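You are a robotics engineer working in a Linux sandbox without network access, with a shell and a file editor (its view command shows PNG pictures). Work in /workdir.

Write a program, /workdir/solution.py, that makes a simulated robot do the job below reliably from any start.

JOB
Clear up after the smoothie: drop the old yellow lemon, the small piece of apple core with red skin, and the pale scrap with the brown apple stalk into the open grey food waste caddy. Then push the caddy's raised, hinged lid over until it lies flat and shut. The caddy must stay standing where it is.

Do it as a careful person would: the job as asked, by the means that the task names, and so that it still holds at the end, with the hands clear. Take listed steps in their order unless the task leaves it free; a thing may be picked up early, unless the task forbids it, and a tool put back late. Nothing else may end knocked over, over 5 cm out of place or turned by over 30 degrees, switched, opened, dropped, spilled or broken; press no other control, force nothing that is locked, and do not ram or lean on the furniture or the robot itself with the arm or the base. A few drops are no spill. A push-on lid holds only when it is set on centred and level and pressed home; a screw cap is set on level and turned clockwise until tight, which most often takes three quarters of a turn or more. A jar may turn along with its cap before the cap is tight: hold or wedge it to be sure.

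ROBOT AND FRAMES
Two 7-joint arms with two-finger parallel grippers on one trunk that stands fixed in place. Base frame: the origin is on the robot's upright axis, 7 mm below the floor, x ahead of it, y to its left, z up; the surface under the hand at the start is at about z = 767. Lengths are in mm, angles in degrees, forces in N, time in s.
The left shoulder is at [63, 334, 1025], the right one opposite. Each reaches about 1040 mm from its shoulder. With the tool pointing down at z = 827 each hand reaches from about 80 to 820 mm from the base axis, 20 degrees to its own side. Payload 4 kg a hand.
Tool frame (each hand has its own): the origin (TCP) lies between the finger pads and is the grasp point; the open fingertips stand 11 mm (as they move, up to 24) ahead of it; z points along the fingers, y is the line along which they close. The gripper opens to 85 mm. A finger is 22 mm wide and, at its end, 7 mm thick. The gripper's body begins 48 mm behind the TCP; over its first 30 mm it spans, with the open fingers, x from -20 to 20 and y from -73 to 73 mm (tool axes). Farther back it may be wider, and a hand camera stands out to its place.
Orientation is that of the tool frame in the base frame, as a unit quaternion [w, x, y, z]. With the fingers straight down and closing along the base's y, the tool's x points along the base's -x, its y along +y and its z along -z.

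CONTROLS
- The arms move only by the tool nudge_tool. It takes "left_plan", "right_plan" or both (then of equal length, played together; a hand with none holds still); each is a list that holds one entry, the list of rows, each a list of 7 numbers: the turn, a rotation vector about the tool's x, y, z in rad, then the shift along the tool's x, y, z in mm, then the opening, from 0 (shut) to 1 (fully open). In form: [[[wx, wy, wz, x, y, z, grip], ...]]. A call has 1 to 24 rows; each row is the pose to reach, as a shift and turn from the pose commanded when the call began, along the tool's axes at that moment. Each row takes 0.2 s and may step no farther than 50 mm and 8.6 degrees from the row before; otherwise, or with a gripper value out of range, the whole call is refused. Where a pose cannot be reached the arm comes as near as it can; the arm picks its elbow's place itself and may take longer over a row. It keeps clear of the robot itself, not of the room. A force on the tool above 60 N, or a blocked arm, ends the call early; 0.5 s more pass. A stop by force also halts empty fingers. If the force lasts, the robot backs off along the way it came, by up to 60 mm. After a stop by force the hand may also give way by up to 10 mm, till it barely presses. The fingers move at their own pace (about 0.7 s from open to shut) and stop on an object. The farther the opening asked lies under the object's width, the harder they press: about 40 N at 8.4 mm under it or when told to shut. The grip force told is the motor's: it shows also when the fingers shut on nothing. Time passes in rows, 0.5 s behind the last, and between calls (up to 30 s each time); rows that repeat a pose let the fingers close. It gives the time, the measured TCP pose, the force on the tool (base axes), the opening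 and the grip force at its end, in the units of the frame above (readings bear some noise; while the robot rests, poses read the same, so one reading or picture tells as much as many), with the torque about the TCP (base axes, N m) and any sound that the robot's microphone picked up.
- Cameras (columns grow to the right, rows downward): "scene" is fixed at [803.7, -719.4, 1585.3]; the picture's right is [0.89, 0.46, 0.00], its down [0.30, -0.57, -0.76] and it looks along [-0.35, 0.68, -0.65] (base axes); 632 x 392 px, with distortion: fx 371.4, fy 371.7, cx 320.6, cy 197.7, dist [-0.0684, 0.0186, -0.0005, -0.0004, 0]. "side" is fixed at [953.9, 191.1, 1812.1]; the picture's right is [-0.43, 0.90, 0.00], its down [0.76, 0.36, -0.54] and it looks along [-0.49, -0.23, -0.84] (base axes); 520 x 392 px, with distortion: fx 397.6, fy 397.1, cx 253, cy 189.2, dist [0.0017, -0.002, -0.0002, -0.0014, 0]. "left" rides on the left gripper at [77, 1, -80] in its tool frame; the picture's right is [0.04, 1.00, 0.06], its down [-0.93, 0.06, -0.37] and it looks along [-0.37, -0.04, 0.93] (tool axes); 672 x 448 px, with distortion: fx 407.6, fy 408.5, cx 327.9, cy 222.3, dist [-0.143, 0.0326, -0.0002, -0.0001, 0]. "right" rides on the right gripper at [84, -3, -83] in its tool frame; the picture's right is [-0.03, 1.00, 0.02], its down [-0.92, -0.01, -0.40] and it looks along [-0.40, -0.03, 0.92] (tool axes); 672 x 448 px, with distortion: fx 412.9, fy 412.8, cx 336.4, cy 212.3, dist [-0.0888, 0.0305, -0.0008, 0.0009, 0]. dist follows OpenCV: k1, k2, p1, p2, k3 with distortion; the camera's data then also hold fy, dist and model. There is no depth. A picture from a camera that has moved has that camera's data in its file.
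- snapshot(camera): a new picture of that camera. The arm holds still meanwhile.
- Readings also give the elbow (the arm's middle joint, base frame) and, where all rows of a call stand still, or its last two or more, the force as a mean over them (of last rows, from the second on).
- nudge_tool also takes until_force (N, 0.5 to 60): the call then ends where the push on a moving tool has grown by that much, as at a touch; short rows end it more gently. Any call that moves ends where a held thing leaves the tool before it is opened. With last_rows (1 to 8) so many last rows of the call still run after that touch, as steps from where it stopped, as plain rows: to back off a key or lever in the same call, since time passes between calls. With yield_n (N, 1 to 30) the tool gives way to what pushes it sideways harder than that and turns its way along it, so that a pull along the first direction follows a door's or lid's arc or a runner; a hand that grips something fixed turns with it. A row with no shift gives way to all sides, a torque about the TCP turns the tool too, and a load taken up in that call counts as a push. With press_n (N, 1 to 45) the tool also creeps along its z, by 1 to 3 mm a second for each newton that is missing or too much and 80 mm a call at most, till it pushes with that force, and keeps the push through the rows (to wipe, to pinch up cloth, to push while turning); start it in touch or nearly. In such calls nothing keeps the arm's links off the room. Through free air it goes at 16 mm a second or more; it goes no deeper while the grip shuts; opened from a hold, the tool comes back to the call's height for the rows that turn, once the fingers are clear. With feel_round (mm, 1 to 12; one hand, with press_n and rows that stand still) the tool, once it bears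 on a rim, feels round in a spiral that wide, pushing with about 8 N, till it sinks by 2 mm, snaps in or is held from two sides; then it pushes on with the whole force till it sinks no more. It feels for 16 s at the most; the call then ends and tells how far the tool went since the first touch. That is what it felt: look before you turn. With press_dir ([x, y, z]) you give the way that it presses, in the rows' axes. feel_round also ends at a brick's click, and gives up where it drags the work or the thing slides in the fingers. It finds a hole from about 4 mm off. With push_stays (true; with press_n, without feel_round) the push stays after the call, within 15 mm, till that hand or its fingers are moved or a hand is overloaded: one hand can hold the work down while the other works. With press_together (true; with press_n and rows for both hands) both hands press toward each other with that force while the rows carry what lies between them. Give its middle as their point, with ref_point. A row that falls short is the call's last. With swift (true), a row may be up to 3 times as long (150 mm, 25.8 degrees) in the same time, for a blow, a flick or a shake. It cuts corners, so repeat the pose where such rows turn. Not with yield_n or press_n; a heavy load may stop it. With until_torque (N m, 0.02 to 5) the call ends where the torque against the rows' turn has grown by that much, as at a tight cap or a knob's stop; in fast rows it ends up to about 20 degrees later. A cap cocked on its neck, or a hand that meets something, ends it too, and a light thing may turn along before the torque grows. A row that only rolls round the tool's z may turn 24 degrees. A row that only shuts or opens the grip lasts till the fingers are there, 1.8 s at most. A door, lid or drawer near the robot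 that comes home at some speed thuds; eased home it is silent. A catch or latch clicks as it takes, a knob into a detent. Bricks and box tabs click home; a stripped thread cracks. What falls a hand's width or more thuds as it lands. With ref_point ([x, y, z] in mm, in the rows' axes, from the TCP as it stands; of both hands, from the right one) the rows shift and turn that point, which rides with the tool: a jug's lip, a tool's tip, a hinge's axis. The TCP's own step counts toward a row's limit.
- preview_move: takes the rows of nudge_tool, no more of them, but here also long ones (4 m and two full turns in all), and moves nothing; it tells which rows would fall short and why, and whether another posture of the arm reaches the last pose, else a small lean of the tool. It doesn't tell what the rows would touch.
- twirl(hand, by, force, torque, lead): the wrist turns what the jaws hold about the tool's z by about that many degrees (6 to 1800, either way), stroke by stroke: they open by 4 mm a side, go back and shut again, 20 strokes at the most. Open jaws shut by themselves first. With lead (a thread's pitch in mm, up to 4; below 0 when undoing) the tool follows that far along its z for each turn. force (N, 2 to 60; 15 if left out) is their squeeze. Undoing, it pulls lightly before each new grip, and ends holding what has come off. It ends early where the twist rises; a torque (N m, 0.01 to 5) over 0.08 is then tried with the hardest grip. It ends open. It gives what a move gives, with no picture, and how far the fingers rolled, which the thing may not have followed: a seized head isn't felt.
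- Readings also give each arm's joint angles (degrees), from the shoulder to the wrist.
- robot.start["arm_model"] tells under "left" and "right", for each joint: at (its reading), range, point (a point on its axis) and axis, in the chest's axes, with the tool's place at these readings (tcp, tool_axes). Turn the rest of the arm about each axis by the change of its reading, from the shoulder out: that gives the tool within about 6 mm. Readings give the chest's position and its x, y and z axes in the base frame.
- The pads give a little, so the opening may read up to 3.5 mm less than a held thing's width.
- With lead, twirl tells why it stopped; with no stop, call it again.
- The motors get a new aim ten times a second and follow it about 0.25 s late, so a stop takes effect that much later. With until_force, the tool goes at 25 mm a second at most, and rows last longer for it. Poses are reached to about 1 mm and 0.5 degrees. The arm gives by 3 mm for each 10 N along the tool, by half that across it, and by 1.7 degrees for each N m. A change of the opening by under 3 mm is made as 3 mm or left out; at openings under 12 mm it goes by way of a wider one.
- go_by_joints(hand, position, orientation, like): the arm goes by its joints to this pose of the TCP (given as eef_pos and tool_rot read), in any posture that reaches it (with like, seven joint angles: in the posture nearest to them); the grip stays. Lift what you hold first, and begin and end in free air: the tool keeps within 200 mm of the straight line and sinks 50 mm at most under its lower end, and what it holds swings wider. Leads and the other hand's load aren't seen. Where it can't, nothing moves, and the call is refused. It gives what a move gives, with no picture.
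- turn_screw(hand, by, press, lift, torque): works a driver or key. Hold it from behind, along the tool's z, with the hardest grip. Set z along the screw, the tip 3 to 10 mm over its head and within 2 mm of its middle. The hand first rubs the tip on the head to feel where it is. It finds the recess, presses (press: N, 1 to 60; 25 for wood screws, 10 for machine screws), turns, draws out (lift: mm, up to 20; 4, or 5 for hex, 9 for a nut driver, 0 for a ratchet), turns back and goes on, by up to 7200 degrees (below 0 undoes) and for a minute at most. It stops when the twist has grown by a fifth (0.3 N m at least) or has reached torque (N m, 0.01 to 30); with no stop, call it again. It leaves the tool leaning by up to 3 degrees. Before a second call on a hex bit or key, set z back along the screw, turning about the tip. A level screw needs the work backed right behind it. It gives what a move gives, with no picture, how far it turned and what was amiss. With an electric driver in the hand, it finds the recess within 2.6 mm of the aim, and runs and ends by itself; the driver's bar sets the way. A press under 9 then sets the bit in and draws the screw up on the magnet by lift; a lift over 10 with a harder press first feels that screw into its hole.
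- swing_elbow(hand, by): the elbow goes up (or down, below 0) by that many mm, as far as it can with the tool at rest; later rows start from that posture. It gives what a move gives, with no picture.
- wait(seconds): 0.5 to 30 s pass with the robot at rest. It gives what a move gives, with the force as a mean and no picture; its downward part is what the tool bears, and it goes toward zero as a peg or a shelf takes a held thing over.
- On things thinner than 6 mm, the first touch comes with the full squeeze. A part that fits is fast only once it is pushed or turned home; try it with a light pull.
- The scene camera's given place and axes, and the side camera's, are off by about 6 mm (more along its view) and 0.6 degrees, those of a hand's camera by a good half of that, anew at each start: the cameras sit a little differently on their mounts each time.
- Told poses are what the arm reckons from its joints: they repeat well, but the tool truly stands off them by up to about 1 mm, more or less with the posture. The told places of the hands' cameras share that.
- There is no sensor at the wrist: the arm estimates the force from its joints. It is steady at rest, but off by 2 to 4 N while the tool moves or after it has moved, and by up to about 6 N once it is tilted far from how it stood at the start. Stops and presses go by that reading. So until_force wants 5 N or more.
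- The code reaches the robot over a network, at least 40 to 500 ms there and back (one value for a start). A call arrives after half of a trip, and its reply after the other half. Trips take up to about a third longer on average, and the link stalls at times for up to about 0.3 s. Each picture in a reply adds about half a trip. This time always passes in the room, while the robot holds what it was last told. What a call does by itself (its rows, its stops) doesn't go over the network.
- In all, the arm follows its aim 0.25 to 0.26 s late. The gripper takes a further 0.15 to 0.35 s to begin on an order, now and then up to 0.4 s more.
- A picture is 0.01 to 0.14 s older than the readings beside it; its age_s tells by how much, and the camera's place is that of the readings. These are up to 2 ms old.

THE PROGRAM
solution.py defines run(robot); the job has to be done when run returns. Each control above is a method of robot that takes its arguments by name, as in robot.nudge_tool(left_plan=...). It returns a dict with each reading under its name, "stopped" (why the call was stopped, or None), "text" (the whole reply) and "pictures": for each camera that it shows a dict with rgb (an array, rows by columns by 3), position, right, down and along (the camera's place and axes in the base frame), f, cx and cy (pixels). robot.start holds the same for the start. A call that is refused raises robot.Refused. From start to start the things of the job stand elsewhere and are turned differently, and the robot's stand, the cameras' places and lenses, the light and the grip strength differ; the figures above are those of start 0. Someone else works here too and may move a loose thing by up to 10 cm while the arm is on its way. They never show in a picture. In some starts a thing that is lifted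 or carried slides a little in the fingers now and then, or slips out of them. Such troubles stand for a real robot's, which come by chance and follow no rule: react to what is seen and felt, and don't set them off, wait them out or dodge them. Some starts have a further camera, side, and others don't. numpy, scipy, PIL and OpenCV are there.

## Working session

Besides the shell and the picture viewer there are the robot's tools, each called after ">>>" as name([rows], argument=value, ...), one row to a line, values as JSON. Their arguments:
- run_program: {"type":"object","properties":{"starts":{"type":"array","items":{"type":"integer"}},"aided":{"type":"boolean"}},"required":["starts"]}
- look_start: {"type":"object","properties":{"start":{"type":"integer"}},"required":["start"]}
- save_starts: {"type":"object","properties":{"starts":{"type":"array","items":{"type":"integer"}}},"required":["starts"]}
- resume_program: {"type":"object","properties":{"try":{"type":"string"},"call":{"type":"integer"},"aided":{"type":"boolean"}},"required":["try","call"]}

Start 0 reads:
clock: 0.0
left_eef_pos: [366.0, 87.1, 1260.9]
left_tool_rot: [0.0, 0.0, 1.0, 0.0]
left_ft_force: [0.0, 0.0, 0.0]
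left_moment: [0.0, 0.0, 0.0]
left_opening: 85.1
left_grasp_force: 0.0
left_joint angles: [38.0, 15.0, -0.5, 48.8, 0.1, 116.2, 141.6]
left_elbow: [149.0, 266.8, 1430.9]
right_eef_pos: [315.7, -204.6, 1260.8]
right_tool_rot: [-0.001, 0.0, 1.0, 0.0]
right_ft_force: [0.0, 0.0, 0.0]
right_moment: [0.0, 0.0, 0.0]
right_opening: 85.1
right_grasp_force: 0.0
right_joint angles: [38.4, -0.8, 12.3, 67.5, 0.2, 113.4, 153.9]
right_elbow: [60.1, -336.8, 1445.9]
chest position: [0.0, -0.0, 1025.0]
chest axes: [[1.0, 0.0, 0.0], [0.0, 1.0, 0.0], [0.0, 0.0, 1.0]]
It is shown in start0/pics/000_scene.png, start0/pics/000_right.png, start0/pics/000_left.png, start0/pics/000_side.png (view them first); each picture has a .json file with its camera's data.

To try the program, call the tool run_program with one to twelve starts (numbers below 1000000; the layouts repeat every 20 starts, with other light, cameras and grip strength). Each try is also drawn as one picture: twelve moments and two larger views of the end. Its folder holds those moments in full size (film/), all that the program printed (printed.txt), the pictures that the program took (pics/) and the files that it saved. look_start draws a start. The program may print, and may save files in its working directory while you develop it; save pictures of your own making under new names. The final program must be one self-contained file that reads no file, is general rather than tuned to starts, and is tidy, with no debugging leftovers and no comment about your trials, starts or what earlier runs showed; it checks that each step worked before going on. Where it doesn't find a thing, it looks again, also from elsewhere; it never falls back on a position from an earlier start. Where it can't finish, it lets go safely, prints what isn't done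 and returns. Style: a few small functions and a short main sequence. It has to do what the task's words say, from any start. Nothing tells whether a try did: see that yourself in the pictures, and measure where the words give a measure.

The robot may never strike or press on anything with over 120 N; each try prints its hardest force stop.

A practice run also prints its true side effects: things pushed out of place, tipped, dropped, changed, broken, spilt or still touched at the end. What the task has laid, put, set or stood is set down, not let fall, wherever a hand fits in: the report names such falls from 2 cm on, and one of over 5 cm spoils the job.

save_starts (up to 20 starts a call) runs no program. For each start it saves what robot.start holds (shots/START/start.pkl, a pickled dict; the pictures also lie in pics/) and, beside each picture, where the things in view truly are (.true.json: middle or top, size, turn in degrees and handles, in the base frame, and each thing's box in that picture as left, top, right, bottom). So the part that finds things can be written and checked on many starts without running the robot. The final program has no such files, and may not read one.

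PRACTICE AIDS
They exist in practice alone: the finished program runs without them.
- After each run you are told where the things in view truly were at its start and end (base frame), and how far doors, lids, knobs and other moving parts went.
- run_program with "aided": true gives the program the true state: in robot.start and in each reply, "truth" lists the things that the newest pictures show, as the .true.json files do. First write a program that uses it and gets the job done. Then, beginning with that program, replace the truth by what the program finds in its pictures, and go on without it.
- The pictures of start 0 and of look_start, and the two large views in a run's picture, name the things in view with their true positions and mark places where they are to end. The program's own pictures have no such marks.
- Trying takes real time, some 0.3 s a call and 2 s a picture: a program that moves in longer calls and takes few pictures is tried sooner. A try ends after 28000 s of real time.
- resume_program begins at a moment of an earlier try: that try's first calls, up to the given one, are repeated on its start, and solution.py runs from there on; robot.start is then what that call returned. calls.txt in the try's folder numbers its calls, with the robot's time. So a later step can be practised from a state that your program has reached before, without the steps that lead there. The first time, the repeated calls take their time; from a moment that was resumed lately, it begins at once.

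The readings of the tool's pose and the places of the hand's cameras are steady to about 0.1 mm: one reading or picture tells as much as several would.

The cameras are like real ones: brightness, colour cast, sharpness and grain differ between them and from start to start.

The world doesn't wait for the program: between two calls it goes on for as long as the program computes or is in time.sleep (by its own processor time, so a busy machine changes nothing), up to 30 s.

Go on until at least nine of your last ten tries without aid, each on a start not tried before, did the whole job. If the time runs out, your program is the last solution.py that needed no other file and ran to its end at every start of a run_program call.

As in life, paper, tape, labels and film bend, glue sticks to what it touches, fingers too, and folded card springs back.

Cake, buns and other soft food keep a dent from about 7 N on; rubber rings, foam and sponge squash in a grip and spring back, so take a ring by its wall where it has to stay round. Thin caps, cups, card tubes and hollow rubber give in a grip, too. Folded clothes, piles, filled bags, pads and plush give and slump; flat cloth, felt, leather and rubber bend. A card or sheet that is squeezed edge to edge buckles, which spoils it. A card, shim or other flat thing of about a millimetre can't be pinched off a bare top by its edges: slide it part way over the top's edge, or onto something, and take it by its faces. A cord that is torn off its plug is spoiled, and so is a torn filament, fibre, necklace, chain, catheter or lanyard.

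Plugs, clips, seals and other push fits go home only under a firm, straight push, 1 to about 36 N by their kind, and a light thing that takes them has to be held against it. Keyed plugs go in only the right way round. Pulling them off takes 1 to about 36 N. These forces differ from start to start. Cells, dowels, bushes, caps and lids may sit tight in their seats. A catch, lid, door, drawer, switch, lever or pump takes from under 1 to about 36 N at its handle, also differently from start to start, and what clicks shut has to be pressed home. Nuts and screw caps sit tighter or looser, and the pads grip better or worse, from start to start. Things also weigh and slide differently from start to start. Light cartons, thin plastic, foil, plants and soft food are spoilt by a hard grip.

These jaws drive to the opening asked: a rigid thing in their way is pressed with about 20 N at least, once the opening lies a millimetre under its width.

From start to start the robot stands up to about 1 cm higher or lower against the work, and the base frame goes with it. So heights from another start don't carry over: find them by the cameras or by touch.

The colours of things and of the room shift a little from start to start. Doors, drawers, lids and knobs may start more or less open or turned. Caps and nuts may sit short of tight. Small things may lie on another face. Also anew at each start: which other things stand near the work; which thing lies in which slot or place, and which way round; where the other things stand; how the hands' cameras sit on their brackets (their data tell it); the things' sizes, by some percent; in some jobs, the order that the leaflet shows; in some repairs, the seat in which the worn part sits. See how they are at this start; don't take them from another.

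```bash
cd /workdir; ls -laR . | head -60; cat start0/pics/*.json; nproc; python3 -c "import cv2, scipy, numpy; print(cv2.__version__, scipy.__version__, numpy.__version__)"; pip list 2>/dev/null
```

```text
.:
total 16
drwxr-xr-x  4 agent agent 4096 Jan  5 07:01 .
drwxr-xr-x 22 root  root  4096 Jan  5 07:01 ..
drwxr-xr-x  2 agent agent 4096 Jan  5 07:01 pics
drwxr-xr-x  3 agent agent 4096 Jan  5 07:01 start0

./pics:
total 8
drwxr-xr-x 2 agent agent 4096 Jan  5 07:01 .
drwxr-xr-x 4 agent agent 4096 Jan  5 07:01 ..

./start0:
total 12
drwxr-xr-x 3 agent agent 4096 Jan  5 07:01 .
drwxr-xr-x 4 agent agent 4096 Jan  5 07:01 ..
drwxr-xr-x 2 agent agent 4096 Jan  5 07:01 pics

./start0/pics:
total 1280
drwxr-xr-x 2 agent agent   4096 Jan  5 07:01 .
drwxr-xr-x 3 agent agent   4096 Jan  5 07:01 ..
-rw-r--r-- 1 agent agent    274 Jan  1  1970 000_left.json
-rw-r--r-- 1 agent agent 320406 Jan  1  1970 000_left.png
-rw-r--r-- 1 agent agent    276 Jan  1  1970 000_right.json
-rw-r--r-- 1 agent agent 388306 Jan  1  1970 000_right.png
-rw-r--r-- 1 agent agent    275 Jan  1  1970 000_scene.json
-rw-r--r-- 1 agent agent 287808 Jan  1  1970 000_scene.png
-rw-r--r-- 1 agent agent    275 Jan  1  1970 000_side.json
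-rw-r--r-- 1 agent agent 280510 Jan  1  1970 000_side.png
{"position": [288.1, 88.0, 1342.1], "right": [-0.0391, 0.9971, -0.0647], "down": [0.9271, 0.0603, 0.37], "along": [0.3728, -0.0455, -0.9268], "f": 407.6, "cx": 327.9, "cy": 222.3, "fy": 408.5, "dist": [-0.143, 0.0326, -0.0002, -0.0001, 0], "model": "radial", "age_s": 0.095}{"position": [231.6, -208.3, 1344.1], "right": [0.0243, 0.9994, -0.0261], "down": [0.9175, -0.012, 0.3975], "along": [0.3969, -0.0337, -0.9172], "f": 412.9, "cx": 336.4, "cy": 212.3, "fy": 412.8, "dist": [-0.0888, 0.0305, -0.0008, 0.0009, 0], "model": "radial", "age_s": 0.08}{"position": [803.7, -719.4, 1585.3], "right": [0.8856, 0.4645, 0.0], "down": [0.3007, -0.5732, -0.7623], "along": [-0.3541, 0.675, -0.6473], "f": 371.4, "cx": 320.6, "cy": 197.7, "fy": 371.7, "dist": [-0.0684, 0.0186, -0.0005, -0.0004, 0], "model": "radial", "age_s": 0.073}{"position": [953.9, 191.1, 1812.1], "right": [-0.4309, 0.9024, 0.0], "down": [0.7588, 0.3623, -0.5413], "along": [-0.4884, -0.2332, -0.8408], "f": 397.6, "cx": 253.0, "cy": 189.2, "fy": 397.1, "dist": [0.0017, -0.002, -0.0002, -0.0014, 0], "model": "radial", "age_s": 0.078}2
4.12.0 1.16.1 2.3.5
```

View /workdir/start0/pics/000_scene.png

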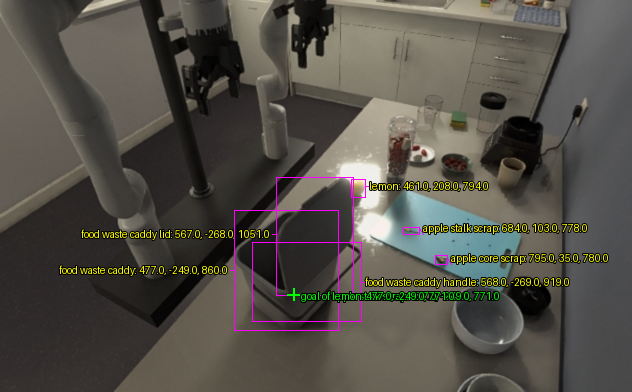

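View /workdir/start0/pics/000_right.png

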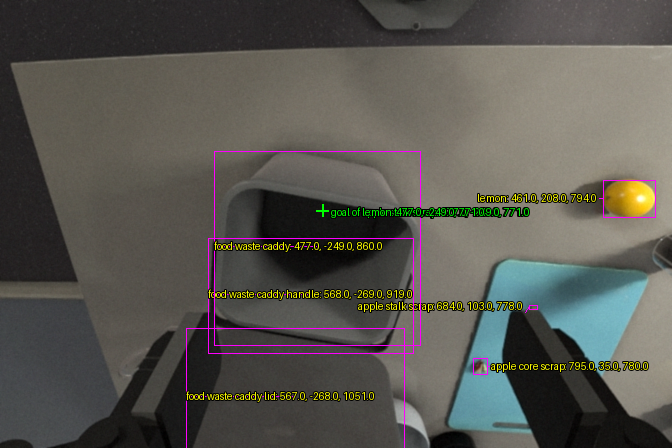

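View /workdir/start0/pics/000_left.png

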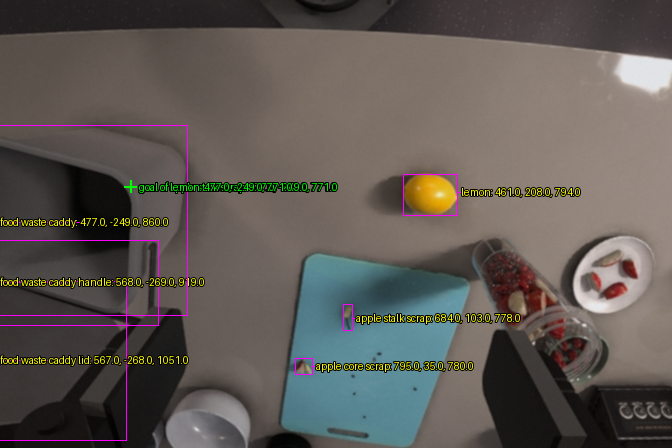

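View /workdir/start0/pics/000_side.png

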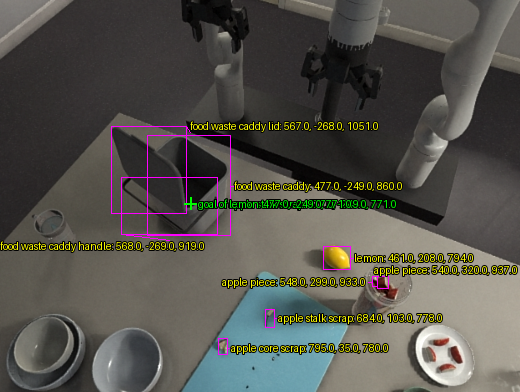

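>>> save_starts(starts=[0,1,2,3,4,5,6,7,8,9,10,11,12,13,14,15,16,17,18,19])

```text
shots/0: start.pkl, pics/000_scene.true.json, pics/000_right.true.json, pics/000_left.true.json, pics/000_side.true.json
shots/1: start.pkl, pics/000_scene.true.json, pics/000_right.true.json, pics/000_left.true.json, pics/000_side.true.json
shots/2: start.pkl, pics/000_scene.true.json, pics/000_right.true.json, pics/000_left.true.json, pics/000_side.true.json
shots/3: start.pkl, pics/000_scene.true.json, pics/000_right.true.json, pics/000_left.true.json, pics/000_side.true.json
shots/4: start.pkl, pics/000_scene.true.json, pics/000_right.true.json, pics/000_left.true.json, pics/000_side.true.json
shots/5: start.pkl, pics/000_scene.true.json, pics/000_right.true.json, pics/000_left.true.json, pics/000_side.true.json
shots/6: start.pkl, pics/000_scene.true.json, pics/000_right.true.json, pics/000_left.true.json, pics/000_side.true.json
shots/7: start.pkl, pics/000_scene.true.json, pics/000_right.true.json, pics/000_left.true.json, pics/000_side.true.json
shots/8: start.pkl, pics/000_scene.true.json, pics/000_right.true.json, pics/000_left.true.json, pics/000_side.true.json
shots/9: start.pkl, pics/000_scene.true.json, pics/000_right.true.json, pics/000_left.true.json, pics/000_side.true.json
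shots/10: start.pkl, pics/000_scene.true.json, pics/000_right.true.json, pics/000_left.true.json, pics/000_side.true.json
shots/11: start.pkl, pics/000_scene.true.json, pics/000_right.true.json, pics/000_left.true.json, pics/000_side.true.json
shots/12: start.pkl, pics/000_scene.true.json, pics/000_right.true.json, pics/000_left.true.json, pics/000_side.true.json
shots/13: start.pkl, pics/000_scene.true.json, pics/000_right.true.json, pics/000_left.true.json, pics/000_side.true.json
shots/14: start.pkl, pics/000_scene.true.json, pics/000_right.true.json, pics/000_left.true.json, pics/000_side.true.json
shots/15: start.pkl, pics/000_scene.true.json, pics/000_right.true.json, pics/000_left.true.json, pics/000_side.true.json
shots/16: start.pkl, pics/000_scene.true.json, pics/000_right.true.json, pics/000_left.true.json, pics/000_side.true.json
shots/17: start.pkl, pics/000_scene.true.json, pics/000_right.true.json, pics/000_left.true.json, pics/000_side.true.json
shots/18: start.pkl, pics/000_scene.true.json, pics/000_right.true.json, pics/000_left.true.json, pics/000_side.true.json
shots/19: start.pkl, pics/000_scene.true.json, pics/000_right.true.json, pics/000_left.true.json, pics/000_side.true.json
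```

```bash
cd /workdir; ls shots/0/pics; cat shots/0/pics/000_right.true.json; echo; cat shots/0/pics/000_side.true.json; python3 -c "
import pickle
s=pickle.load(open('shots/0/start.pkl','rb'))
for k,v in s.items():
    if k=='pictures':
        for c,p in v.items(): print(c,{a:(b if a!='rgb' else b.shape) for a,b in p.items()})
    else: print(k,repr(v))
"
```

```text
000_left.json
000_left.png
000_left.true.json
000_right.json
000_right.png
000_right.true.json
000_scene.json
000_scene.png
000_scene.true.json
000_side.json
000_side.png
000_side.true.json
{"time_s": 0.0, "things": [{"name": "apple core scrap", "centre": [795.0, 35.0, 780.0], "size": [28.0, 35.0, 13.0], "yaw": -29.0, "tilt": 0, "foot_top_z": [774.0, 787.0], "box": [473, 358, 487, 374]}, {"name": "caddy", "top": [477.0, -249.0, 771.0], "size": [159.0, 133.0], "yaw": -102.0}, {"name": "apple stalk scrap", "centre": [684.0, 103.0, 778.0], "size": [17.0, 49.0, 9.0], "yaw": 100.0, "tilt": 0, "foot_top_z": [774.0, 783.0], "box": [529, 305, 537, 309]}, {"name": "lemon", "centre": [461.0, 208.0, 794.0], "size": [81.0, 56.0, 55.0], "yaw": -98.0, "tilt": 0, "foot_top_z": [767.0, 821.0], "box": [603, 180, 655, 217]}, {"name": "food waste caddy lid", "centre": [567.0, -268.0, 1051.0], "handles": [[557.0, -266.0, 1150.0]], "moves": "turns", "axis": [0.21, 0.98, 0.0], "pivot": [569.0, -269.0, 955.0], "now": 85.0, "shut_open": [0.0, 108.0], "box": [186, 328, 404, 459]}, {"name": "food waste caddy handle", "centre": [568.0, -269.0, 919.0], "handles": [[600.0, -276.0, 917.0]], "moves": "turns", "axis": [-0.21, -0.98, 0.0], "pivot": [477.0, -249.0, 926.0], "now": -94.0, "shut_open": [-94.0, 94.0], "box": [208, 238, 413, 353]}, {"name": "apple piece", "centre": [548.0, 299.0, 933.0], "size": [34.0, 19.0, 18.0], "yaw": 131.0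, "tilt": 107, "foot_top_z": [913.0, 952.0]}, {"name": "apple piece", "centre": [540.0, 320.0, 937.0], "size": [27.0, 28.0, 28.0], "yaw": -85.0, "tilt": 12, "foot_top_z": [919.0, 955.0]}, {"name": "food waste caddy", "centre": [477.0, -249.0, 860.0], "size": [215.0, 189.0, 187.0], "yaw": -102.0, "tilt": 0, "foot_top_z": [767.0, 954.0], "box": [214, 151, 420, 345]}]}
{"time_s": 0.0, "things": [{"name": "apple core scrap", "centre": [795.0, 35.0, 780.0], "size": [28.0, 35.0, 13.0], "yaw": -29.0, "tilt": 0, "foot_top_z": [774.0, 787.0], "box": [218, 338, 227, 354]}, {"name": "caddy", "top": [477.0, -249.0, 771.0], "size": [159.0, 133.0], "yaw": -102.0}, {"name": "apple stalk scrap", "centre": [684.0, 103.0, 778.0], "size": [17.0, 49.0, 9.0], "yaw": 100.0, "tilt": 0, "foot_top_z": [774.0, 783.0], "box": [265, 309, 274, 327]}, {"name": "lemon", "centre": [461.0, 208.0, 794.0], "size": [81.0, 56.0, 55.0], "yaw": -98.0, "tilt": 0, "foot_top_z": [767.0, 821.0], "box": [323, 246, 350, 269]}, {"name": "food waste caddy lid", "centre": [567.0, -268.0, 1051.0], "handles": [[557.0, -266.0, 1150.0]], "moves": "turns", "axis": [0.21, 0.98, 0.0], "pivot": [569.0, -269.0, 955.0], "now": 85.0, "shut_open": [0.0, 108.0], "box": [111, 126, 186, 213]}, {"name": "food waste caddy handle", "centre": [568.0, -269.0, 919.0], "handles": [[600.0, -276.0, 917.0]], "moves": "turns", "axis": [-0.21, -0.98, 0.0], "pivot": [477.0, -249.0, 926.0], "now": -94.0, "shut_open": [-94.0, 94.0], "box": [121, 177, 217, 234]}, {"name": "apple piece", "centre": [548.0, 299.0, 933.0], "size": [34.0, 19.0, 18.0], "yaw": 131.0, "tilt": 107, "foot_top_z": [913.0, 952.0], "box": [372, 276, 377, 286]}, {"name": "apple piece", "centre": [540.0, 320.0, 937.0], "size": [27.0, 28.0, 28.0], "yaw": -85.0, "tilt": 12, "foot_top_z":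 [919.0, 955.0], "box": [377, 276, 388, 288]}, {"name": "food waste caddy", "centre": [477.0, -249.0, 860.0], "size": [215.0, 189.0, 187.0], "yaw": -102.0, "tilt": 0, "foot_top_z": [767.0, 954.0], "box": [147, 135, 230, 235]}]}stopped None
text 'clock: 0.0\nleft_eef_pos: [366.0, 87.1, 1260.9]\nleft_tool_rot: [0.0, 0.0, 1.0, 0.0]\nleft_ft_force: [0.0, 0.0, 0.0]\nleft_moment: [0.0, 0.0, 0.0]\nleft_opening: 85.1\nleft_grasp_force: 0.0\nleft_joint angles: [38.0, 15.0, -0.5, 48.8, 0.1, 116.2, 141.6]\nleft_elbow: [149.0, 266.8, 1430.9]\nright_eef_pos: [315.7, -204.6, 1260.8]\nright_tool_rot: [-0.001, 0.0, 1.0, 0.0]\nright_ft_force: [0.0, 0.0, 0.0]\nright_moment: [0.0, 0.0, 0.0]\nright_opening: 85.1\nright_grasp_force: 0.0\nright_joint angles: [38.4, -0.8, 12.3, 67.5, 0.2, 113.4, 153.9]\nright_elbow: [60.1, -336.8, 1445.9]\nchest position: [0.0, -0.0, 1025.0]\nchest axes: [[1.0, 0.0, 0.0], [0.0, 1.0, 0.0], [0.0, 0.0, 1.0]]'
clock 0.0
left_eef_pos [366.0, 87.1, 1260.9]
left_tool_rot [0.0, 0.0, 1.0, 0.0]
left_ft_force [0.0, 0.0, 0.0]
left_moment [0.0, 0.0, 0.0]
left_opening 85.1
left_grasp_force 0.0
left_joint angles [38.0, 15.0, -0.5, 48.8, 0.1, 116.2, 141.6]
left_elbow [149.0, 266.8, 1430.9]
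right_eef_pos [315.7, -204.6, 1260.8]
right_tool_rot [-0.001, 0.0, 1.0, 0.0]
right_ft_force [0.0, 0.0, 0.0]
right_moment [0.0, 0.0, 0.0]
right_opening 85.1
right_grasp_force 0.0
right_joint angles [38.4, -0.8, 12.3, 67.5, 0.2, 113.4, 153.9]
right_elbow [60.1, -336.8, 1445.9]
chest position [0.0, -0.0, 1025.0]
chest axes [[1.0, 0.0, 0.0], [0.0, 1.0, 0.0], [0.0, 0.0, 1.0]]
scene {'position': array([ 803.7, -719.4, 1585.3]), 'right': array([0.8856, 0.4645, 0.    ]), 'down': array([ 0.3007, -0.5732, -0.7623]), 'along': array([-0.3541,  0.675 , -0.6473]), 'f': 371.4, 'cx': 320.6, 'cy': 197.7, 'fy': 371.7, 'dist': array([-0.0684,  0.0186, -0.0005, -0.0004,  0.    ]), 'model': 'radial', 'age_s': 0.073, 'rgb': (392, 632, 3)}
right {'position': array([ 231.6, -208.3, 1344.1]), 'right': array([ 0.0243,  0.9994, -0.0261]), 'down': array([ 0.9175, -0.012 ,  0.3975]), 'along': array([ 0.3969, -0.0337, -0.9172]), 'f': 412.9, 'cx': 336.4, 'cy': 212.3, 'fy': 412.8, 'dist': array([-0.0888,  0.0305, -0.0008,  0.0009,  0.    ]), 'model': 'radial', 'age_s': 0.08, 'rgb': (448, 672, 3)}
left {'position': array([ 288.1,   88. , 1342.1]), 'right': array([-0.0391,  0.9971, -0.0647]), 'down': array([0.9271, 0.0603, 0.37  ]), 'along': array([ 0.3728, -0.0455, -0.9268]), 'f': 407.6, 'cx': 327.9, 'cy': 222.3, 'fy': 408.5, 'dist': array([-1.43e-01,  3.26e-02, -2.00e-04, -1.00e-04,  0.00e+00]), 'model': 'radial', 'age_s': 0.095, 'rgb': (448, 672, 3)}
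side {'position': array([ 953.9,  191.1, 1812.1]), 'right': array([-0.4309,  0.9024,  0.    ]), 'down': array([ 0.7588,  0.3623, -0.5413]), 'along': array([-0.4884, -0.2332, -0.8408]), 'f': 397.6, 'cx': 253.0, 'cy': 189.2, 'fy': 397.1, 'dist': array([ 0.0017, -0.002 , -0.0002, -0.0014,  0.    ]), 'model': 'radial', 'age_s': 0.078, 'rgb': (392, 520, 3)}
arm_model {'left': {'at': [37.96, 14.96, -0.45, 48.78, 0.11, 116.22, 141.65], 'range': [[-175.0, 175.0], [-126.0, 126.0], [-175.0, 175.0], [2.0, 145.0], [-175.0, 175.0], [-117.0, 117.0], [-175.0, 175.0]], 'point': [[60.0, 330.0, -128.4], [63.3, 334.2, 0.0], [110.0, 305.9, 203.2], [148.9, 267.5, 406.5], [291.6, 146.5, 498.7], [366.0, 87.4, 545.6], [365.9, 87.2, 378.2]], 'axis': [[0.0, 0.0, -1.0], [0.6151, 0.7884, 0.0], [0.2035, -0.1588, 0.9661], [0.6211, 0.7837, -0.002], [0.7034, -0.5563, 0.4424], [0.6204, 0.7843, -0.0002], [0.0004, -0.0006, -1.0]], 'slides': [False, False, False, False, False, False, False], 'tcp': [366.0, 87.1, 236.1], 'tool_axes': [[-1.0, -0.0001, -0.0004], [-0.0001, 1.0, -0.0006], [0.0004, -0.0006, -1.0]]}, 'right': {'at': [38.4, -0.85, 12.3, 67.47, 0.16, 113.41, 153.94], 'range': [[-175.0, 175.0], [-126.0, 126.0], [-175.0, 175.0], [2.0, 145.0], [-175.0, 175.0], [-117.0, 117.0], [-175.0, 175.0]], 'point': [[60.0, -330.0, -128.4], [63.3, -334.2, 0.0], [64.9, -341.1, 210.4], [59.6, -337.4, 420.7], [228.8, -247.7, 503.4], [316.1, -204.8, 545.4], [315.8, -204.7, 377.9]], 'axis': [[0.0, 0.0, 1.0], [-0.6211, 0.7837, 0.0], [0.0116, 0.0092, -0.9999], [-0.44, 0.898, 0.0032], [-0.825, -0.4028, -0.3965], [-0.439, 0.8985, 0.0006], [0.0011, -0.0001, 1.0]], 'slides': [False, False, False, False, False, False, False], 'tcp': [315.7, -204.7, 235.9], 'tool_axes': [[-1.0, 0.0003, 0.0011], [0.0003, 1.0, 0.0001], [-0.0011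, 0.0001, -1.0]]}}
```

```bash
cd /workdir; python3 -c "
import pickle,json,glob
for i in range(20):
    s=pickle.load(open(f'shots/{i}/start.pkl','rb'))
    print(i,list(s['pictures']),s['left_eef_pos'],s['right_eef_pos'],s['left_tool_rot'],s['right_tool_rot'])
    for c,p in s['pictures'].items(): print('   ',c,p['position'],p['along'],p['rgb'].shape,p['f'])
"
```

```text
0 ['scene', 'right', 'left', 'side'] [366.0, 87.1, 1260.9] [315.7, -204.6, 1260.8] [0.0, 0.0, 1.0, 0.0] [-0.001, 0.0, 1.0, 0.0]
    scene [ 803.7 -719.4 1585.3] [-0.3541  0.675  -0.6473] (392, 632, 3) 371.4
    right [ 231.6 -208.3 1344.1] [ 0.3969 -0.0337 -0.9172] (448, 672, 3) 412.9
    left [ 288.1   88.  1342.1] [ 0.3728 -0.0455 -0.9268] (448, 672, 3) 407.6
    side [ 953.9  191.1 1812.1] [-0.4884 -0.2332 -0.8408] (392, 520, 3) 397.6
1 ['scene', 'right', 'left', 'side'] [352.7, 130.7, 1223.5] [357.7, -117.1, 1223.5] [0.0, 0.0, 1.0, 0.0] [0.0, 0.0, 1.0, 0.0]
    scene [ 671.8  799.9 1622.1] [-0.2549 -0.7193 -0.6463] (392, 632, 3) 304.2
    right [ 275.6 -115.6 1309.5] [ 0.4101  0.0308 -0.9115] (448, 672, 3) 387.0
    left [ 273.   129.  1309.3] [ 0.4191 -0.0565 -0.9062] (448, 672, 3) 461.5
    side [  659.2 -1113.6  1747. ] [-0.1299  0.7777 -0.615 ] (392, 520, 3) 544.5
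2 ['scene', 'right', 'left', 'side'] [354.9, 123.3, 1270.6] [349.3, -140.3, 1269.9] [0.0, 0.001, 1.0, 0.0] [0.0, 0.0, 1.0, 0.0]
    scene [ 853.4  781.9 2077.3] [-0.2649 -0.5996 -0.7552] (392, 632, 3) 461.2
    right [ 265.8 -145.3 1355.3] [ 0.4569 -0.0557 -0.8878] (448, 672, 3) 402.4
    left [ 274.2  118.  1353.6] [ 0.3944  0.0298 -0.9185] (448, 672, 3) 416.9
    side [ 945.9 -860.7 2036.5] [-0.3018  0.586  -0.752 ] (392, 520, 3) 539.1
3 ['scene', 'right', 'left', 'side'] [368.0, 79.2, 1256.4] [316.8, -203.1, 1256.5] [0.0, 0.0, 1.0, 0.0] [0.0, 0.0, 1.0, 0.0]
    scene [ 788.6  461.7 1837.1] [-0.2937 -0.4733 -0.8305] (392, 632, 3) 329.4
    right [ 232.7 -201.1 1341.7] [ 0.4307  0.0424 -0.9015] (448, 672, 3) 397.2
    left [ 281.7   77.  1340.5] [ 0.4671 -0.0664 -0.8818] (448, 672, 3) 445.9
    side [ 693.8 1089.3 1736.8] [-0.1597 -0.8234 -0.5446] (392, 520, 3) 476.0
4 ['scene', 'right', 'left', 'side'] [331.6, 177.5, 1257.1] [363.8, -95.5, 1257.2] [0.0, 0.0, 1.0, 0.0] [0.0, 0.0, 1.0, 0.0]
    scene [ 860.3 -464.1 1795.5] [-0.3603  0.4645 -0.809 ] (392, 632, 3) 393.0
    right [ 284.5  -89.6 1339.8] [ 0.4536  0.0454 -0.89  ] (448, 672, 3) 447.8
    left [ 253.5  172.9 1339.6] [ 0.5013  0.0363 -0.8645] (448, 672, 3) 445.9
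    side [ 454.1  752.4 1788.2] [ 0.0741 -0.6723 -0.7365] (392, 520, 3) 352.9
5 ['scene', 'right', 'left', 'side'] [309.6, 213.9, 1267.9] [498.9, -335.4, 1129.5] [0.0, 0.0, 1.0, 0.0] [0.0, 0.0, 1.0, 0.0]
    scene [ 937.8  640.1 1740.3] [-0.3667 -0.5861 -0.7225] (392, 632, 3) 334.1
    right [ 415.5 -330.2 1211.3] [ 0.3564 -0.0473 -0.9331] (448, 672, 3) 391.5
    left [ 224.5  209.3 1353.7] [ 0.4823  0.0615 -0.8738] (448, 672, 3) 470.6
    side [ 322.6  824.5 1590.8] [ 0.2102 -0.818  -0.5355] (392, 520, 3) 413.9
6 ['scene', 'right', 'left', 'side'] [369.4, 70.9, 1264.8] [284.9, -245.3, 1266.7] [0.004, -0.001, 1.0, -0.002] [0.0, 0.0, 1.0, -0.001]
    scene [ 400.7 -783.9 1787.8] [ 0.1437  0.6118 -0.7779] (392, 632, 3) 464.3
    right [ 199.4 -248.6 1352.4] [ 0.4946  0.0269 -0.8687] (448, 672, 3) 369.5
    left [ 285.9   65.5 1344.8] [ 0.4867 -0.0131 -0.8735] (448, 672, 3) 445.2
    side [ 244.5  699.5 2039.9] [ 0.3319 -0.6354 -0.6972] (392, 520, 3) 539.1
7 ['scene', 'right', 'left', 'side'] [373.4, 47.6, 1240.6] [297.9, -228.9, 1240.2] [0.0, 0.0, 1.0, -0.001] [0.0, -0.002, 1.0, 0.0]
    scene [1098.7 -484.7 1732.3] [-0.5711  0.3538 -0.7407] (392, 632, 3) 390.9
    right [ 217.7 -232.4 1324.6] [ 0.4688  0.0425 -0.8823] (448, 672, 3) 441.3
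    left [ 288.8   45.  1327.3] [ 0.4734 -0.0211 -0.8806] (448, 672, 3) 412.9
    side [ 963.4  493.1 1510.1] [-0.4616 -0.7015 -0.543 ] (392, 520, 3) 328.5
8 ['scene', 'right', 'left', 'side'] [479.8, 552.1, 1233.6] [314.7, -206.1, 1234.5] [0.001, 0.0, 1.0, 0.001] [0.001, 0.0, 1.0, 0.0]
    scene [ 612.4 -615.  1849.3] [-0.08    0.4564 -0.8861] (392, 632, 3) 430.7
    right [ 235.9 -206.9 1318.7] [ 0.399  -0.0333 -0.9164] (448, 672, 3) 435.7
    left [ 397.8  557.1 1320.1] [ 0.3627 -0.0679 -0.9294] (448, 672, 3) 423.9
    side [1042.1  474.1 1901.4] [-0.5022 -0.3301 -0.7993] (392, 520, 3) 387.6
9 ['scene', 'right', 'left', 'side'] [354.4, 125.9, 1239.4] [330.8, -179.5, 1240.1] [0.0, 0.001, 1.0, 0.0] [0.0, 0.0, 1.0, 0.0]
    scene [ 957.3  488.5 1731.9] [-0.452  -0.4802 -0.7517] (392, 632, 3) 300.1
    right [ 249.4 -185.2 1324.8] [ 0.4187 -0.0628 -0.906 ] (448, 672, 3) 444.9
    left [ 275.7  124.6 1322.9] [ 0.4739 -0.0333 -0.88  ] (448, 672, 3) 450.6
    side [ 207.2 -883.4 1977.9] [ 0.1858  0.6368 -0.7483] (392, 520, 3) 544.5
10 ['scene', 'right', 'left', 'side'] [373.6, 334.9, 1129.3] [373.4, -335.2, 1129.2] [0.0, 0.0, 1.0, 0.0] [0.0, 0.0, 1.0, 0.001]
    scene [ 744.9 -579.2 1913.9] [-0.1585  0.4879 -0.8584] (392, 632, 3) 372.4
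    right [ 294.4 -337.8 1214.5] [ 0.3561 -0.0516 -0.933 ] (448, 672, 3) 383.0
    left [ 295.8  333.8 1211.8] [ 0.4552 -0.0633 -0.8881] (448, 672, 3) 423.2
    side [ 191.6 -770.3 2193.8] [ 0.2177  0.5399 -0.8131] (392, 520, 3) 539.1
11 ['scene', 'right', 'left', 'side'] [346.7, 146.9, 1277.1] [352.1, -133.5, 1275.9] [0.001, 0.0, 1.0, -0.001] [0.002, 0.001, 1.0, 0.002]
    scene [ 568.6  986.1 1929. ] [-0.0361 -0.7524 -0.6577] (392, 632, 3) 507.3
    right [ 265.9 -131.8 1360.4] [ 0.4064 -0.0035 -0.9137] (448, 672, 3) 460.1
    left [ 265.   144.5 1360.9] [ 0.5053 -0.04   -0.8621] (448, 672, 3) 390.3
    side [1037.1  487.8 1699.6] [-0.5276 -0.4717 -0.7065] (392, 520, 3) 347.8
12 ['scene', 'right', 'left', 'side'] [374.1, 334.9, 1129.3] [277.6, -254.8, 1279.8] [0.001, 0.001, 1.0, 0.0] [0.001, 0.003, 1.0, 0.0]
    scene [ 943.6  558.2 1736.8] [-0.4828 -0.6053 -0.6329] (392, 632, 3) 389.3
    right [ 192.6 -258.1 1363.4] [ 0.3978  0.0287 -0.917 ] (448, 672, 3) 468.2
    left [ 291.5  336.1 1211.3] [ 0.4835  0.0566 -0.8735] (448, 672, 3) 443.4
    side [  62.7 -675.5 1736.4] [ 0.4969  0.5097 -0.7024] (392, 520, 3) 533.8
13 ['scene', 'right', 'left', 'side'] [373.6, 335.4, 1129.5] [373.5, -335.1, 1129.2] [-0.001, 0.0, 1.0, 0.0] [0.0, -0.001, 1.0, 0.0]
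    scene [ 596.6  845.5 1622.3] [-0.0991 -0.8095 -0.5787] (392, 632, 3) 306.0
    right [ 290.  -329.6 1210.2] [ 0.4345  0.0536 -0.8991] (448, 672, 3) 392.8
    left [ 290.1  339.7 1213.6] [ 0.375   0.0196 -0.9268] (448, 672, 3) 456.7
    side [ 734.6 1901.4 2276.9] [-0.1165 -0.83   -0.5454] (392, 520, 3) 523.2
14 ['scene', 'right', 'left', 'side'] [365.4, 89.4, 1246.8] [308.0, -216.4, 1247.2] [0.0, 0.0, 1.0, 0.0] [0.001, 0.001, 1.0, 0.001]
    scene [ 939.7 -569.6 1717.1] [-0.3988  0.5023 -0.7672] (392, 632, 3) 368.1
    right [ 224.1 -212.9 1327.6] [ 0.4678  0.0264 -0.8835] (448, 672, 3) 396.0
    left [ 284.5   84.6 1326.9] [ 0.4619 -0.0308 -0.8864] (448, 672, 3) 420.2
    side [ 229.2  593.6 1548.4] [ 0.4169 -0.7444 -0.5215] (392, 520, 3) 397.0
15 ['scene', 'right', 'left', 'side'] [345.7, 148.8, 1242.4] [347.3, -143.8, 1242.5] [0.0, 0.0, 1.0, 0.0] [0.0, 0.0, 1.0, 0.0]
    scene [ 530.6 -658.  1673.1] [-0.1002  0.6547 -0.7492] (392, 632, 3) 362.8
    right [ 269.2 -143.7 1328.6] [ 0.4275  0.0097 -0.904 ] (448, 672, 3) 406.2
    left [ 261.2  147.1 1322.6] [ 0.3728 -0.0381 -0.9271] (448, 672, 3) 463.7
    side [1103.8 -156.4 1784.9] [-0.5899  0.2012 -0.782 ] (392, 520, 3) 483.7
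16 ['scene', 'right', 'left', 'side'] [373.6, 335.0, 1129.2] [318.4, -331.1, 1266.0] [0.0, 0.002, 1.0, 0.0] [0.002, 0.0, 1.0, 0.001]
    scene [1077.9 -146.7 1867. ] [-0.573   0.0702 -0.8166] (392, 632, 3) 317.0
    right [ 242.5 -333.9 1346.6] [ 0.4144 -0.0269 -0.9097] (448, 672, 3) 467.5
    left [ 296.1  341.1 1214.8] [ 0.4222 -0.0296 -0.9061] (448, 672, 3) 420.0
    side [ 824.9  426.3 1867.2] [-0.2893 -0.556  -0.7792] (392, 520, 3) 355.2
17 ['scene', 'right', 'left', 'side'] [375.6, 22.8, 1239.6] [286.3, -244.4, 1239.5] [0.0, 0.0, 1.0, 0.0] [0.0, 0.001, 1.0, 0.001]
    scene [ 370.  -819.1 1811.2] [ 0.0832  0.56   -0.8243] (392, 632, 3) 446.1
    right [ 209.5 -243.3 1320.5] [ 0.411  -0.0239 -0.9114] (448, 672, 3) 443.4
    left [ 293.4   24.3 1322.7] [ 0.3685  0.0234 -0.9294] (448, 672, 3) 443.0
    side [ 435.5  446.3 1814.4] [ 0.1386 -0.6196 -0.7725] (392, 520, 3) 351.4
18 ['scene', 'right', 'left', 'side'] [369.7, 68.7, 1247.9] [323.8, -191.2, 1247.7] [0.0, 0.001, 1.0, 0.0] [0.0, 0.0, 1.0, 0.0]
    scene [  69.8 -719.7 1572.5] [ 0.5623  0.6521 -0.5085] (392, 632, 3) 453.9
    right [ 241.6 -185.8 1329.1] [ 0.4139 -0.0411 -0.9094] (448, 672, 3) 457.8
    left [ 285.7   67.4 1334.1] [ 0.4743 -0.0063 -0.8804] (448, 672, 3) 389.3
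    side [ 840.7  999.6 1815.2] [-0.2308 -0.768  -0.5974] (392, 520, 3) 504.1
19 ['scene', 'right', 'left', 'side'] [360.9, 106.4, 1238.7] [339.9, -161.1, 1238.9] [0.0, 0.0, 1.0, 0.0] [0.0, 0.001, 1.0, 0.0]
    scene [ 747.2 -791.  2081.3] [-0.1707  0.5437 -0.8218] (392, 632, 3) 499.6
    right [ 259.8 -159.5 1323. ] [ 0.4462 -0.0371 -0.8942] (448, 672, 3) 405.0
    left [ 279.4  108.5 1322.9] [ 0.3881  0.0586 -0.9197] (448, 672, 3) 463.7
    side [ 559.5  871.6 1599.1] [-0.1286 -0.8036 -0.5812] (392, 520, 3) 369.8
```

```bash
cd /workdir; mkdir -p dev; cat > dev/common.py <<'E'
import pickle,json,glob,numpy as np,cv2
def load(i): return pickle.load(open(f'/workdir/shots/{i}/start.pkl','rb'))
def truth(i):
    T={}
    for f in glob.glob(f'/workdir/shots/{i}/pics/*.true.json'):
        for t in json.load(open(f))['things']:
            T.setdefault(t['name'],t)
    return T
E
cd dev; python3 -c "
from common import *
for i in range(20):
    T=truth(i); print(i)
    for n,t in sorted(T.items()):
        if n=='apple piece': continue
        t=dict(t);t.pop('box',0);t.pop('name');t.pop('moves',0);t.pop('shut_open',0)
        print('   ',n[-14:],' '.join(f'{k[:4]}={np.round(v,2).tolist() if k==\"axis\" else np.array(v).astype(int).tolist()}' for k,v in t.items()).replace(', ',','))
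for k in range(5):
    rows=[]
    for i in range(4*k,4*k+4):
        s=load(i)
        r=[cv2.resize(s['pictures'][c]['rgb'],(600,400)) for c in ['scene','right','left']]
        r=np.hstack(r); cv2.putText(r,str(i),(5,25),0,1,(255,255,0),2); rows.append(r)
    cv2.imwrite(f'm{k}.png',np.vstack(rows)[:,:,::-1])
"
```

```text
0
    ple core scrap cent=[795,35,780] size=[28,35,13] yaw=-29 tilt=0 foot=[774,787]
    le stalk scrap cent=[684,103,778] size=[17,49,9] yaw=100 tilt=0 foot=[774,783]
    caddy top=[477,-249,771] size=[159,133] yaw=-102
    od waste caddy cent=[477,-249,860] size=[215,189,187] yaw=-102 tilt=0 foot=[767,954]
    e caddy handle cent=[568,-269,919] hand=[[600,-276,917]] axis=[-0.21,-0.98,0.0] pivo=[477,-249,926] now=-94
    aste caddy lid cent=[567,-268,1051] hand=[[557,-266,1150]] axis=[0.21,0.98,0.0] pivo=[569,-269,955] now=85
    lemon cent=[461,208,794] size=[81,56,55] yaw=-98 tilt=0 foot=[767,821]
1
    ple core scrap cent=[688,257,770] size=[27,34,13] yaw=-100 tilt=0 foot=[764,777]
    le stalk scrap cent=[732,389,768] size=[17,47,9] yaw=-69 tilt=0 foot=[764,773]
    aste caddy lid cent=[688,-287,1021] hand=[[679,-282,1112]] axis=[0.51,0.86,0.0] pivo=[690,-288,932] now=85
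    lemon cent=[399,321,786] size=[86,59,58] yaw=-13 tilt=0 foot=[757,815]
2
    ple core scrap cent=[728,221,770] size=[28,35,14] yaw=-80 tilt=0 foot=[763,776]
    le stalk scrap cent=[925,137,767] size=[16,45,9] yaw=-51 tilt=0 foot=[763,771]
    caddy top=[565,-210,760] size=[168,140] yaw=167
    e caddy handle cent=[544,-306,917] hand=[[536,-340,914]] axis=[-0.98,0.22,0.0] pivo=[565,-210,923] now=-94
    aste caddy lid cent=[544,-305,1055] hand=[[547,-294,1159]] axis=[0.98,-0.22,0.0] pivo=[544,-307,954] now=85
    lemon cent=[402,75,783] size=[80,55,54] yaw=-72 tilt=0 foot=[756,810]
3
    ple core scrap cent=[660,281,764] size=[26,33,13] yaw=80 tilt=0 foot=[758,770]
    le stalk scrap cent=[722,288,762] size=[17,47,9] yaw=-79 tilt=0 foot=[758,767]
    caddy top=[517,-237,755] size=[164,137] yaw=-76
    aste caddy lid cent=[610,-215,1043] hand=[[599,-217,1145]] axis=[-0.24,0.97,0.0] pivo=[612,-214,945] now=85
    lemon cent=[528,-33,778] size=[80,55,54] yaw=53 tilt=0 foot=[751,805]
4
    ple core scrap cent=[698,408,780] size=[25,32,12] yaw=39 tilt=0 foot=[774,786]
    le stalk scrap cent=[612,209,779] size=[17,48,9] yaw=32 tilt=0 foot=[774,783]
    caddy top=[562,-173,771] size=[157,132] yaw=57
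    e caddy handle cent=[485,-122,918] hand=[[457,-104,916]] axis=[0.55,0.84,0.0] pivo=[562,-173,925] now=-94
    aste caddy lid cent=[485,-123,1048] hand=[[494,-129,1146]] axis=[-0.55,-0.84,0.0] pivo=[483,-122,954] now=85
    lemon cent=[292,309,796] size=[86,59,58] yaw=-109 tilt=0 foot=[767,825]
5
    ple core scrap cent=[967,180,770] size=[28,35,13] yaw=29 tilt=0 foot=[764,777]
    le stalk scrap cent=[856,275,768] size=[16,45,9] yaw=-75 tilt=0 foot=[763,772]
    caddy top=[440,4,761] size=[166,139] yaw=-95
    od waste caddy cent=[440,4,854] size=[225,198,195] yaw=-95 tilt=0 foot=[757,952]
    e caddy handle cent=[537,-5,916] hand=[[571,-9,914]] axis=[-0.09,-1.0,0.0] pivo=[440,4,923] now=-94
    aste caddy lid cent=[536,-5,1054] hand=[[525,-4,1157]] axis=[0.09,1.0,0.0] pivo=[539,-5,954] now=85
    lemon cent=[540,205,787] size=[89,61,60] yaw=46 tilt=0 foot=[757,817]
6
    ple core scrap cent=[905,43,765] size=[27,33,13] yaw=-128 tilt=0 foot=[758,771]
    le stalk scrap cent=[977,121,762] size=[16,44,8] yaw=-76 tilt=0 foot=[758,767]
    caddy top=[626,-340,755] size=[168,141] yaw=-19
    aste caddy lid cent=[657,-248,1051] hand=[[653,-259,1155]] axis=[-0.95,0.32,0.0] pivo=[658,-246,950] now=85
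    lemon cent=[540,-145,778] size=[79,54,53] yaw=-132 tilt=0 foot=[751,805]
7
    ple core scrap cent=[838,25,773] size=[29,37,14] yaw=8 tilt=0 foot=[766,780]
    le stalk scrap cent=[890,-87,771] size=[18,51,10] yaw=-30 tilt=0 foot=[766,775]
    e caddy handle cent=[467,-379,906] hand=[[435,-379,904]] axis=[0.02,1.0,0.0] pivo=[557,-382,913] now=-94
    aste caddy lid cent=[468,-380,1034] hand=[[478,-380,1129]] axis=[-0.02,-1.0,0.0] pivo=[466,-380,941] now=85
    lemon cent=[601,8,786] size=[81,56,55] yaw=-88 tilt=0 foot=[759,814]
8
    ple core scrap cent=[927,97,778] size=[29,36,14] yaw=46 tilt=0 foot=[771,785]
    le stalk scrap cent=[921,-80,776] size=[17,48,9] yaw=-53 tilt=0 foot=[771,780]
    caddy top=[557,-342,768] size=[149,125] yaw=33
    e caddy handle cent=[510,-269,907] hand=[[493,-243,905]] axis=[0.84,0.54,0.0] pivo=[557,-342,913] now=-94
    aste caddy lid cent=[510,-270,1030] hand=[[516,-278,1123]] axis=[-0.84,-0.54,0.0] pivo=[509,-268,941] now=85
    lemon cent=[534,122,794] size=[88,60,59] yaw=146 tilt=0 foot=[764,824]
9
    ple core scrap cent=[813,251,766] size=[27,34,13] yaw=-20 tilt=0 foot=[760,773]
    le stalk scrap cent=[835,95,765] size=[18,52,10] yaw=-59 tilt=0 foot=[760,769]
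    e caddy handle cent=[521,-253,903] hand=[[492,-265,900]] axis=[-0.39,0.92,0.0] pivo=[606,-217,909] now=-94
    aste caddy lid cent=[522,-252,1032] hand=[[532,-248,1129]] axis=[0.39,-0.92,0.0] pivo=[520,-253,938] now=85
    lemon cent=[421,115,780] size=[80,55,54] yaw=169 tilt=0 foot=[753,807]
10
    ple core scrap cent=[874,143,779] size=[28,35,13] yaw=-76 tilt=0 foot=[772,786]
    le stalk scrap cent=[726,166,777] size=[17,49,9] yaw=-46 tilt=0 foot=[772,782]
    caddy top=[777,-239,770] size=[169,142] yaw=-6
    aste caddy lid cent=[787,-142,1067] hand=[[786,-153,1172]] axis=[-0.99,0.11,0.0] pivo=[788,-139,966] now=85
    lemon cent=[353,270,793] size=[81,56,55] yaw=-132 tilt=0 foot=[765,820]
    ll blender cup cent=[599,372,885] size=[98,100,240] yaw=173 tilt=0 foot=[765,1005]
11
    ple core scrap cent=[828,112,775] size=[28,35,13] yaw=-3 tilt=0 foot=[769,782]
    le stalk scrap cent=[806,222,773] size=[18,51,10] yaw=74 tilt=0 foot=[768,778]
    caddy top=[536,-109,766] size=[168,141] yaw=-99
    aste caddy lid cent=[632,-124,1062] hand=[[621,-122,1166]] axis=[0.15,0.99,0.0] pivo=[634,-124,961] now=85
    lemon cent=[651,127,788] size=[79,54,53] yaw=-99 tilt=0 foot=[761,815]
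12
    ple core scrap cent=[701,65,782] size=[27,33,13] yaw=-159 tilt=0 foot=[775,788]
    le stalk scrap cent=[609,58,780] size=[17,47,9] yaw=-4 tilt=0 foot=[775,784]
    aste caddy lid cent=[618,-452,1066] hand=[[620,-441,1169]] axis=[0.99,-0.17,0.0] pivo=[618,-454,966] now=85
    lemon cent=[516,-2,797] size=[85,59,58] yaw=41 tilt=0 foot=[768,826]
    raspberry cent=[586,243,938] size=[20,20,20] yaw=175 tilt=89 foot=[924,951]
    ll blender cup cent=[587,268,888] size=[98,100,240] yaw=168 tilt=0 foot=[768,1008]
    white saucer cent=[610,473,777] size=[140,136,17] yaw=-91 tilt=0 foot=[768,785]
13
    ple core scrap cent=[826,308,775] size=[28,35,13] yaw=5 tilt=0 foot=[769,782]
    le stalk scrap cent=[777,210,773] size=[17,48,9] yaw=-44 tilt=0 foot=[768,778]
    od waste caddy cent=[596,-146,863] size=[232,204,202] yaw=114 tilt=0 foot=[762,964]
    e caddy handle cent=[504,-187,927] hand=[[471,-202,924]] axis=[-0.41,0.91,0.0] pivo=[596,-146,934] now=-94
    aste caddy lid cent=[505,-187,1069] hand=[[515,-182,1175]] axis=[0.41,-0.91,0.0] pivo=[503,-188,965] now=85
    glass mug cent=[665,-402,818] size=[114,77,112] yaw=-91 tilt=0 foot=[762,874]
    lemon cent=[389,195,790] size=[83,58,56] yaw=-35 tilt=0 foot=[762,818]
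    raspberry cent=[515,440,931] size=[20,20,20] yaw=175 tilt=89 foot=[917,945]
    ll blender cup cent=[516,465,882] size=[98,100,240] yaw=168 tilt=0 foot=[762,1002]
14
    ple core scrap cent=[807,204,766] size=[26,32,12] yaw=-126 tilt=0 foot=[760,772]
    le stalk scrap cent=[900,24,764] size=[16,46,9] yaw=83 tilt=0 foot=[760,769]
    caddy top=[620,-243,757] size=[159,133] yaw=-33
    aste caddy lid cent=[670,-166,1037] hand=[[664,-175,1136]] axis=[-0.84,0.54,0.0] pivo=[671,-164,941] now=85
    lemon cent=[629,50,783] size=[90,62,61] yaw=-90 tilt=0 foot=[753,814]
15
    ple core scrap cent=[744,355,780] size=[29,37,14] yaw=56 tilt=0 foot=[773,787]
    le stalk scrap cent=[802,214,777] size=[17,49,9] yaw=27 tilt=0 foot=[773,782]
    caddy top=[544,-212,770] size=[152,127] yaw=38
    od waste caddy cent=[544,-212,855] size=[205,180,179] yaw=38 tilt=0 foot=[766,944]
    e caddy handle cent=[489,-142,912] hand=[[470,-117,909]] axis=[0.79,0.62,0.0] pivo=[544,-212,918] now=-94
    aste caddy lid cent=[490,-143,1037] hand=[[496,-151,1132]] axis=[-0.79,-0.62,0.0] pivo=[488,-141,946] now=85
    lemon cent=[442,407,794] size=[82,56,55] yaw=-45 tilt=0 foot=[766,821]
16
    ple core scrap cent=[864,-133,775] size=[27,34,13] yaw=-133 tilt=0 foot=[768,782]
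    le stalk scrap cent=[856,66,773] size=[17,47,9] yaw=41 tilt=0 foot=[768,777]
    od waste caddy cent=[460,-321,857] size=[220,194,192] yaw=106 tilt=0 foot=[761,953]
    e caddy handle cent=[368,-347,918] hand=[[336,-357,916]] axis=[-0.28,0.96,0.0] pivo=[460,-321,925] now=-94
    aste caddy lid cent=[369,-347,1053] hand=[[380,-344,1154]] axis=[0.28,-0.96,0.0] pivo=[367,-348,955] now=85
    lemon cent=[523,-17,788] size=[80,55,54] yaw=172 tilt=0 foot=[761,815]
    raspberry cent=[712,150,925] size=[18,18,18] yaw=-86 tilt=130 foot=[909,940]
17
    ple core scrap cent=[885,88,775] size=[29,36,14] yaw=-26 tilt=0 foot=[769,782]
    le stalk scrap cent=[868,25,773] size=[16,46,9] yaw=84 tilt=0 foot=[768,777]
    caddy top=[501,-448,765] size=[152,128] yaw=-58
    aste caddy lid cent=[576,-401,1034] hand=[[568,-406,1128]] axis=[-0.53,0.85,0.0] pivo=[578,-400,942] now=85
    lemon cent=[432,105,791] size=[86,60,58] yaw=-169 tilt=0 foot=[761,820]
    raspberry cent=[632,193,931] size=[20,20,20] yaw=173 tilt=89 foot=[917,944]
18
    ple core scrap cent=[946,130,775] size=[28,35,13] yaw=94 tilt=0 foot=[768,781]
    le stalk scrap cent=[842,193,773] size=[18,51,10] yaw=-128 tilt=0 foot=[768,778]
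    aste caddy lid cent=[827,-252,1040] hand=[[817,-256,1137]] axis=[-0.35,0.94,0.0] pivo=[829,-251,946] now=85
    lemon cent=[462,223,790] size=[87,60,59] yaw=-169 tilt=0 foot=[761,820]
19
    ple core scrap cent=[693,169,763] size=[26,32,12] yaw=-26 tilt=0 foot=[757,769]
    le stalk scrap cent=[848,191,762] size=[18,50,10] yaw=-102 tilt=0 foot=[757,766]
    caddy top=[620,-235,754] size=[157,131] yaw=-65
    aste caddy lid cent=[702,-197,1030] hand=[[692,-201,1128]] axis=[-0.43,0.9,0.0] pivo=[704,-196,936] now=85
    lemon cent=[401,368,777] size=[80,55,54] yaw=107 tilt=0 foot=[750,804]
```

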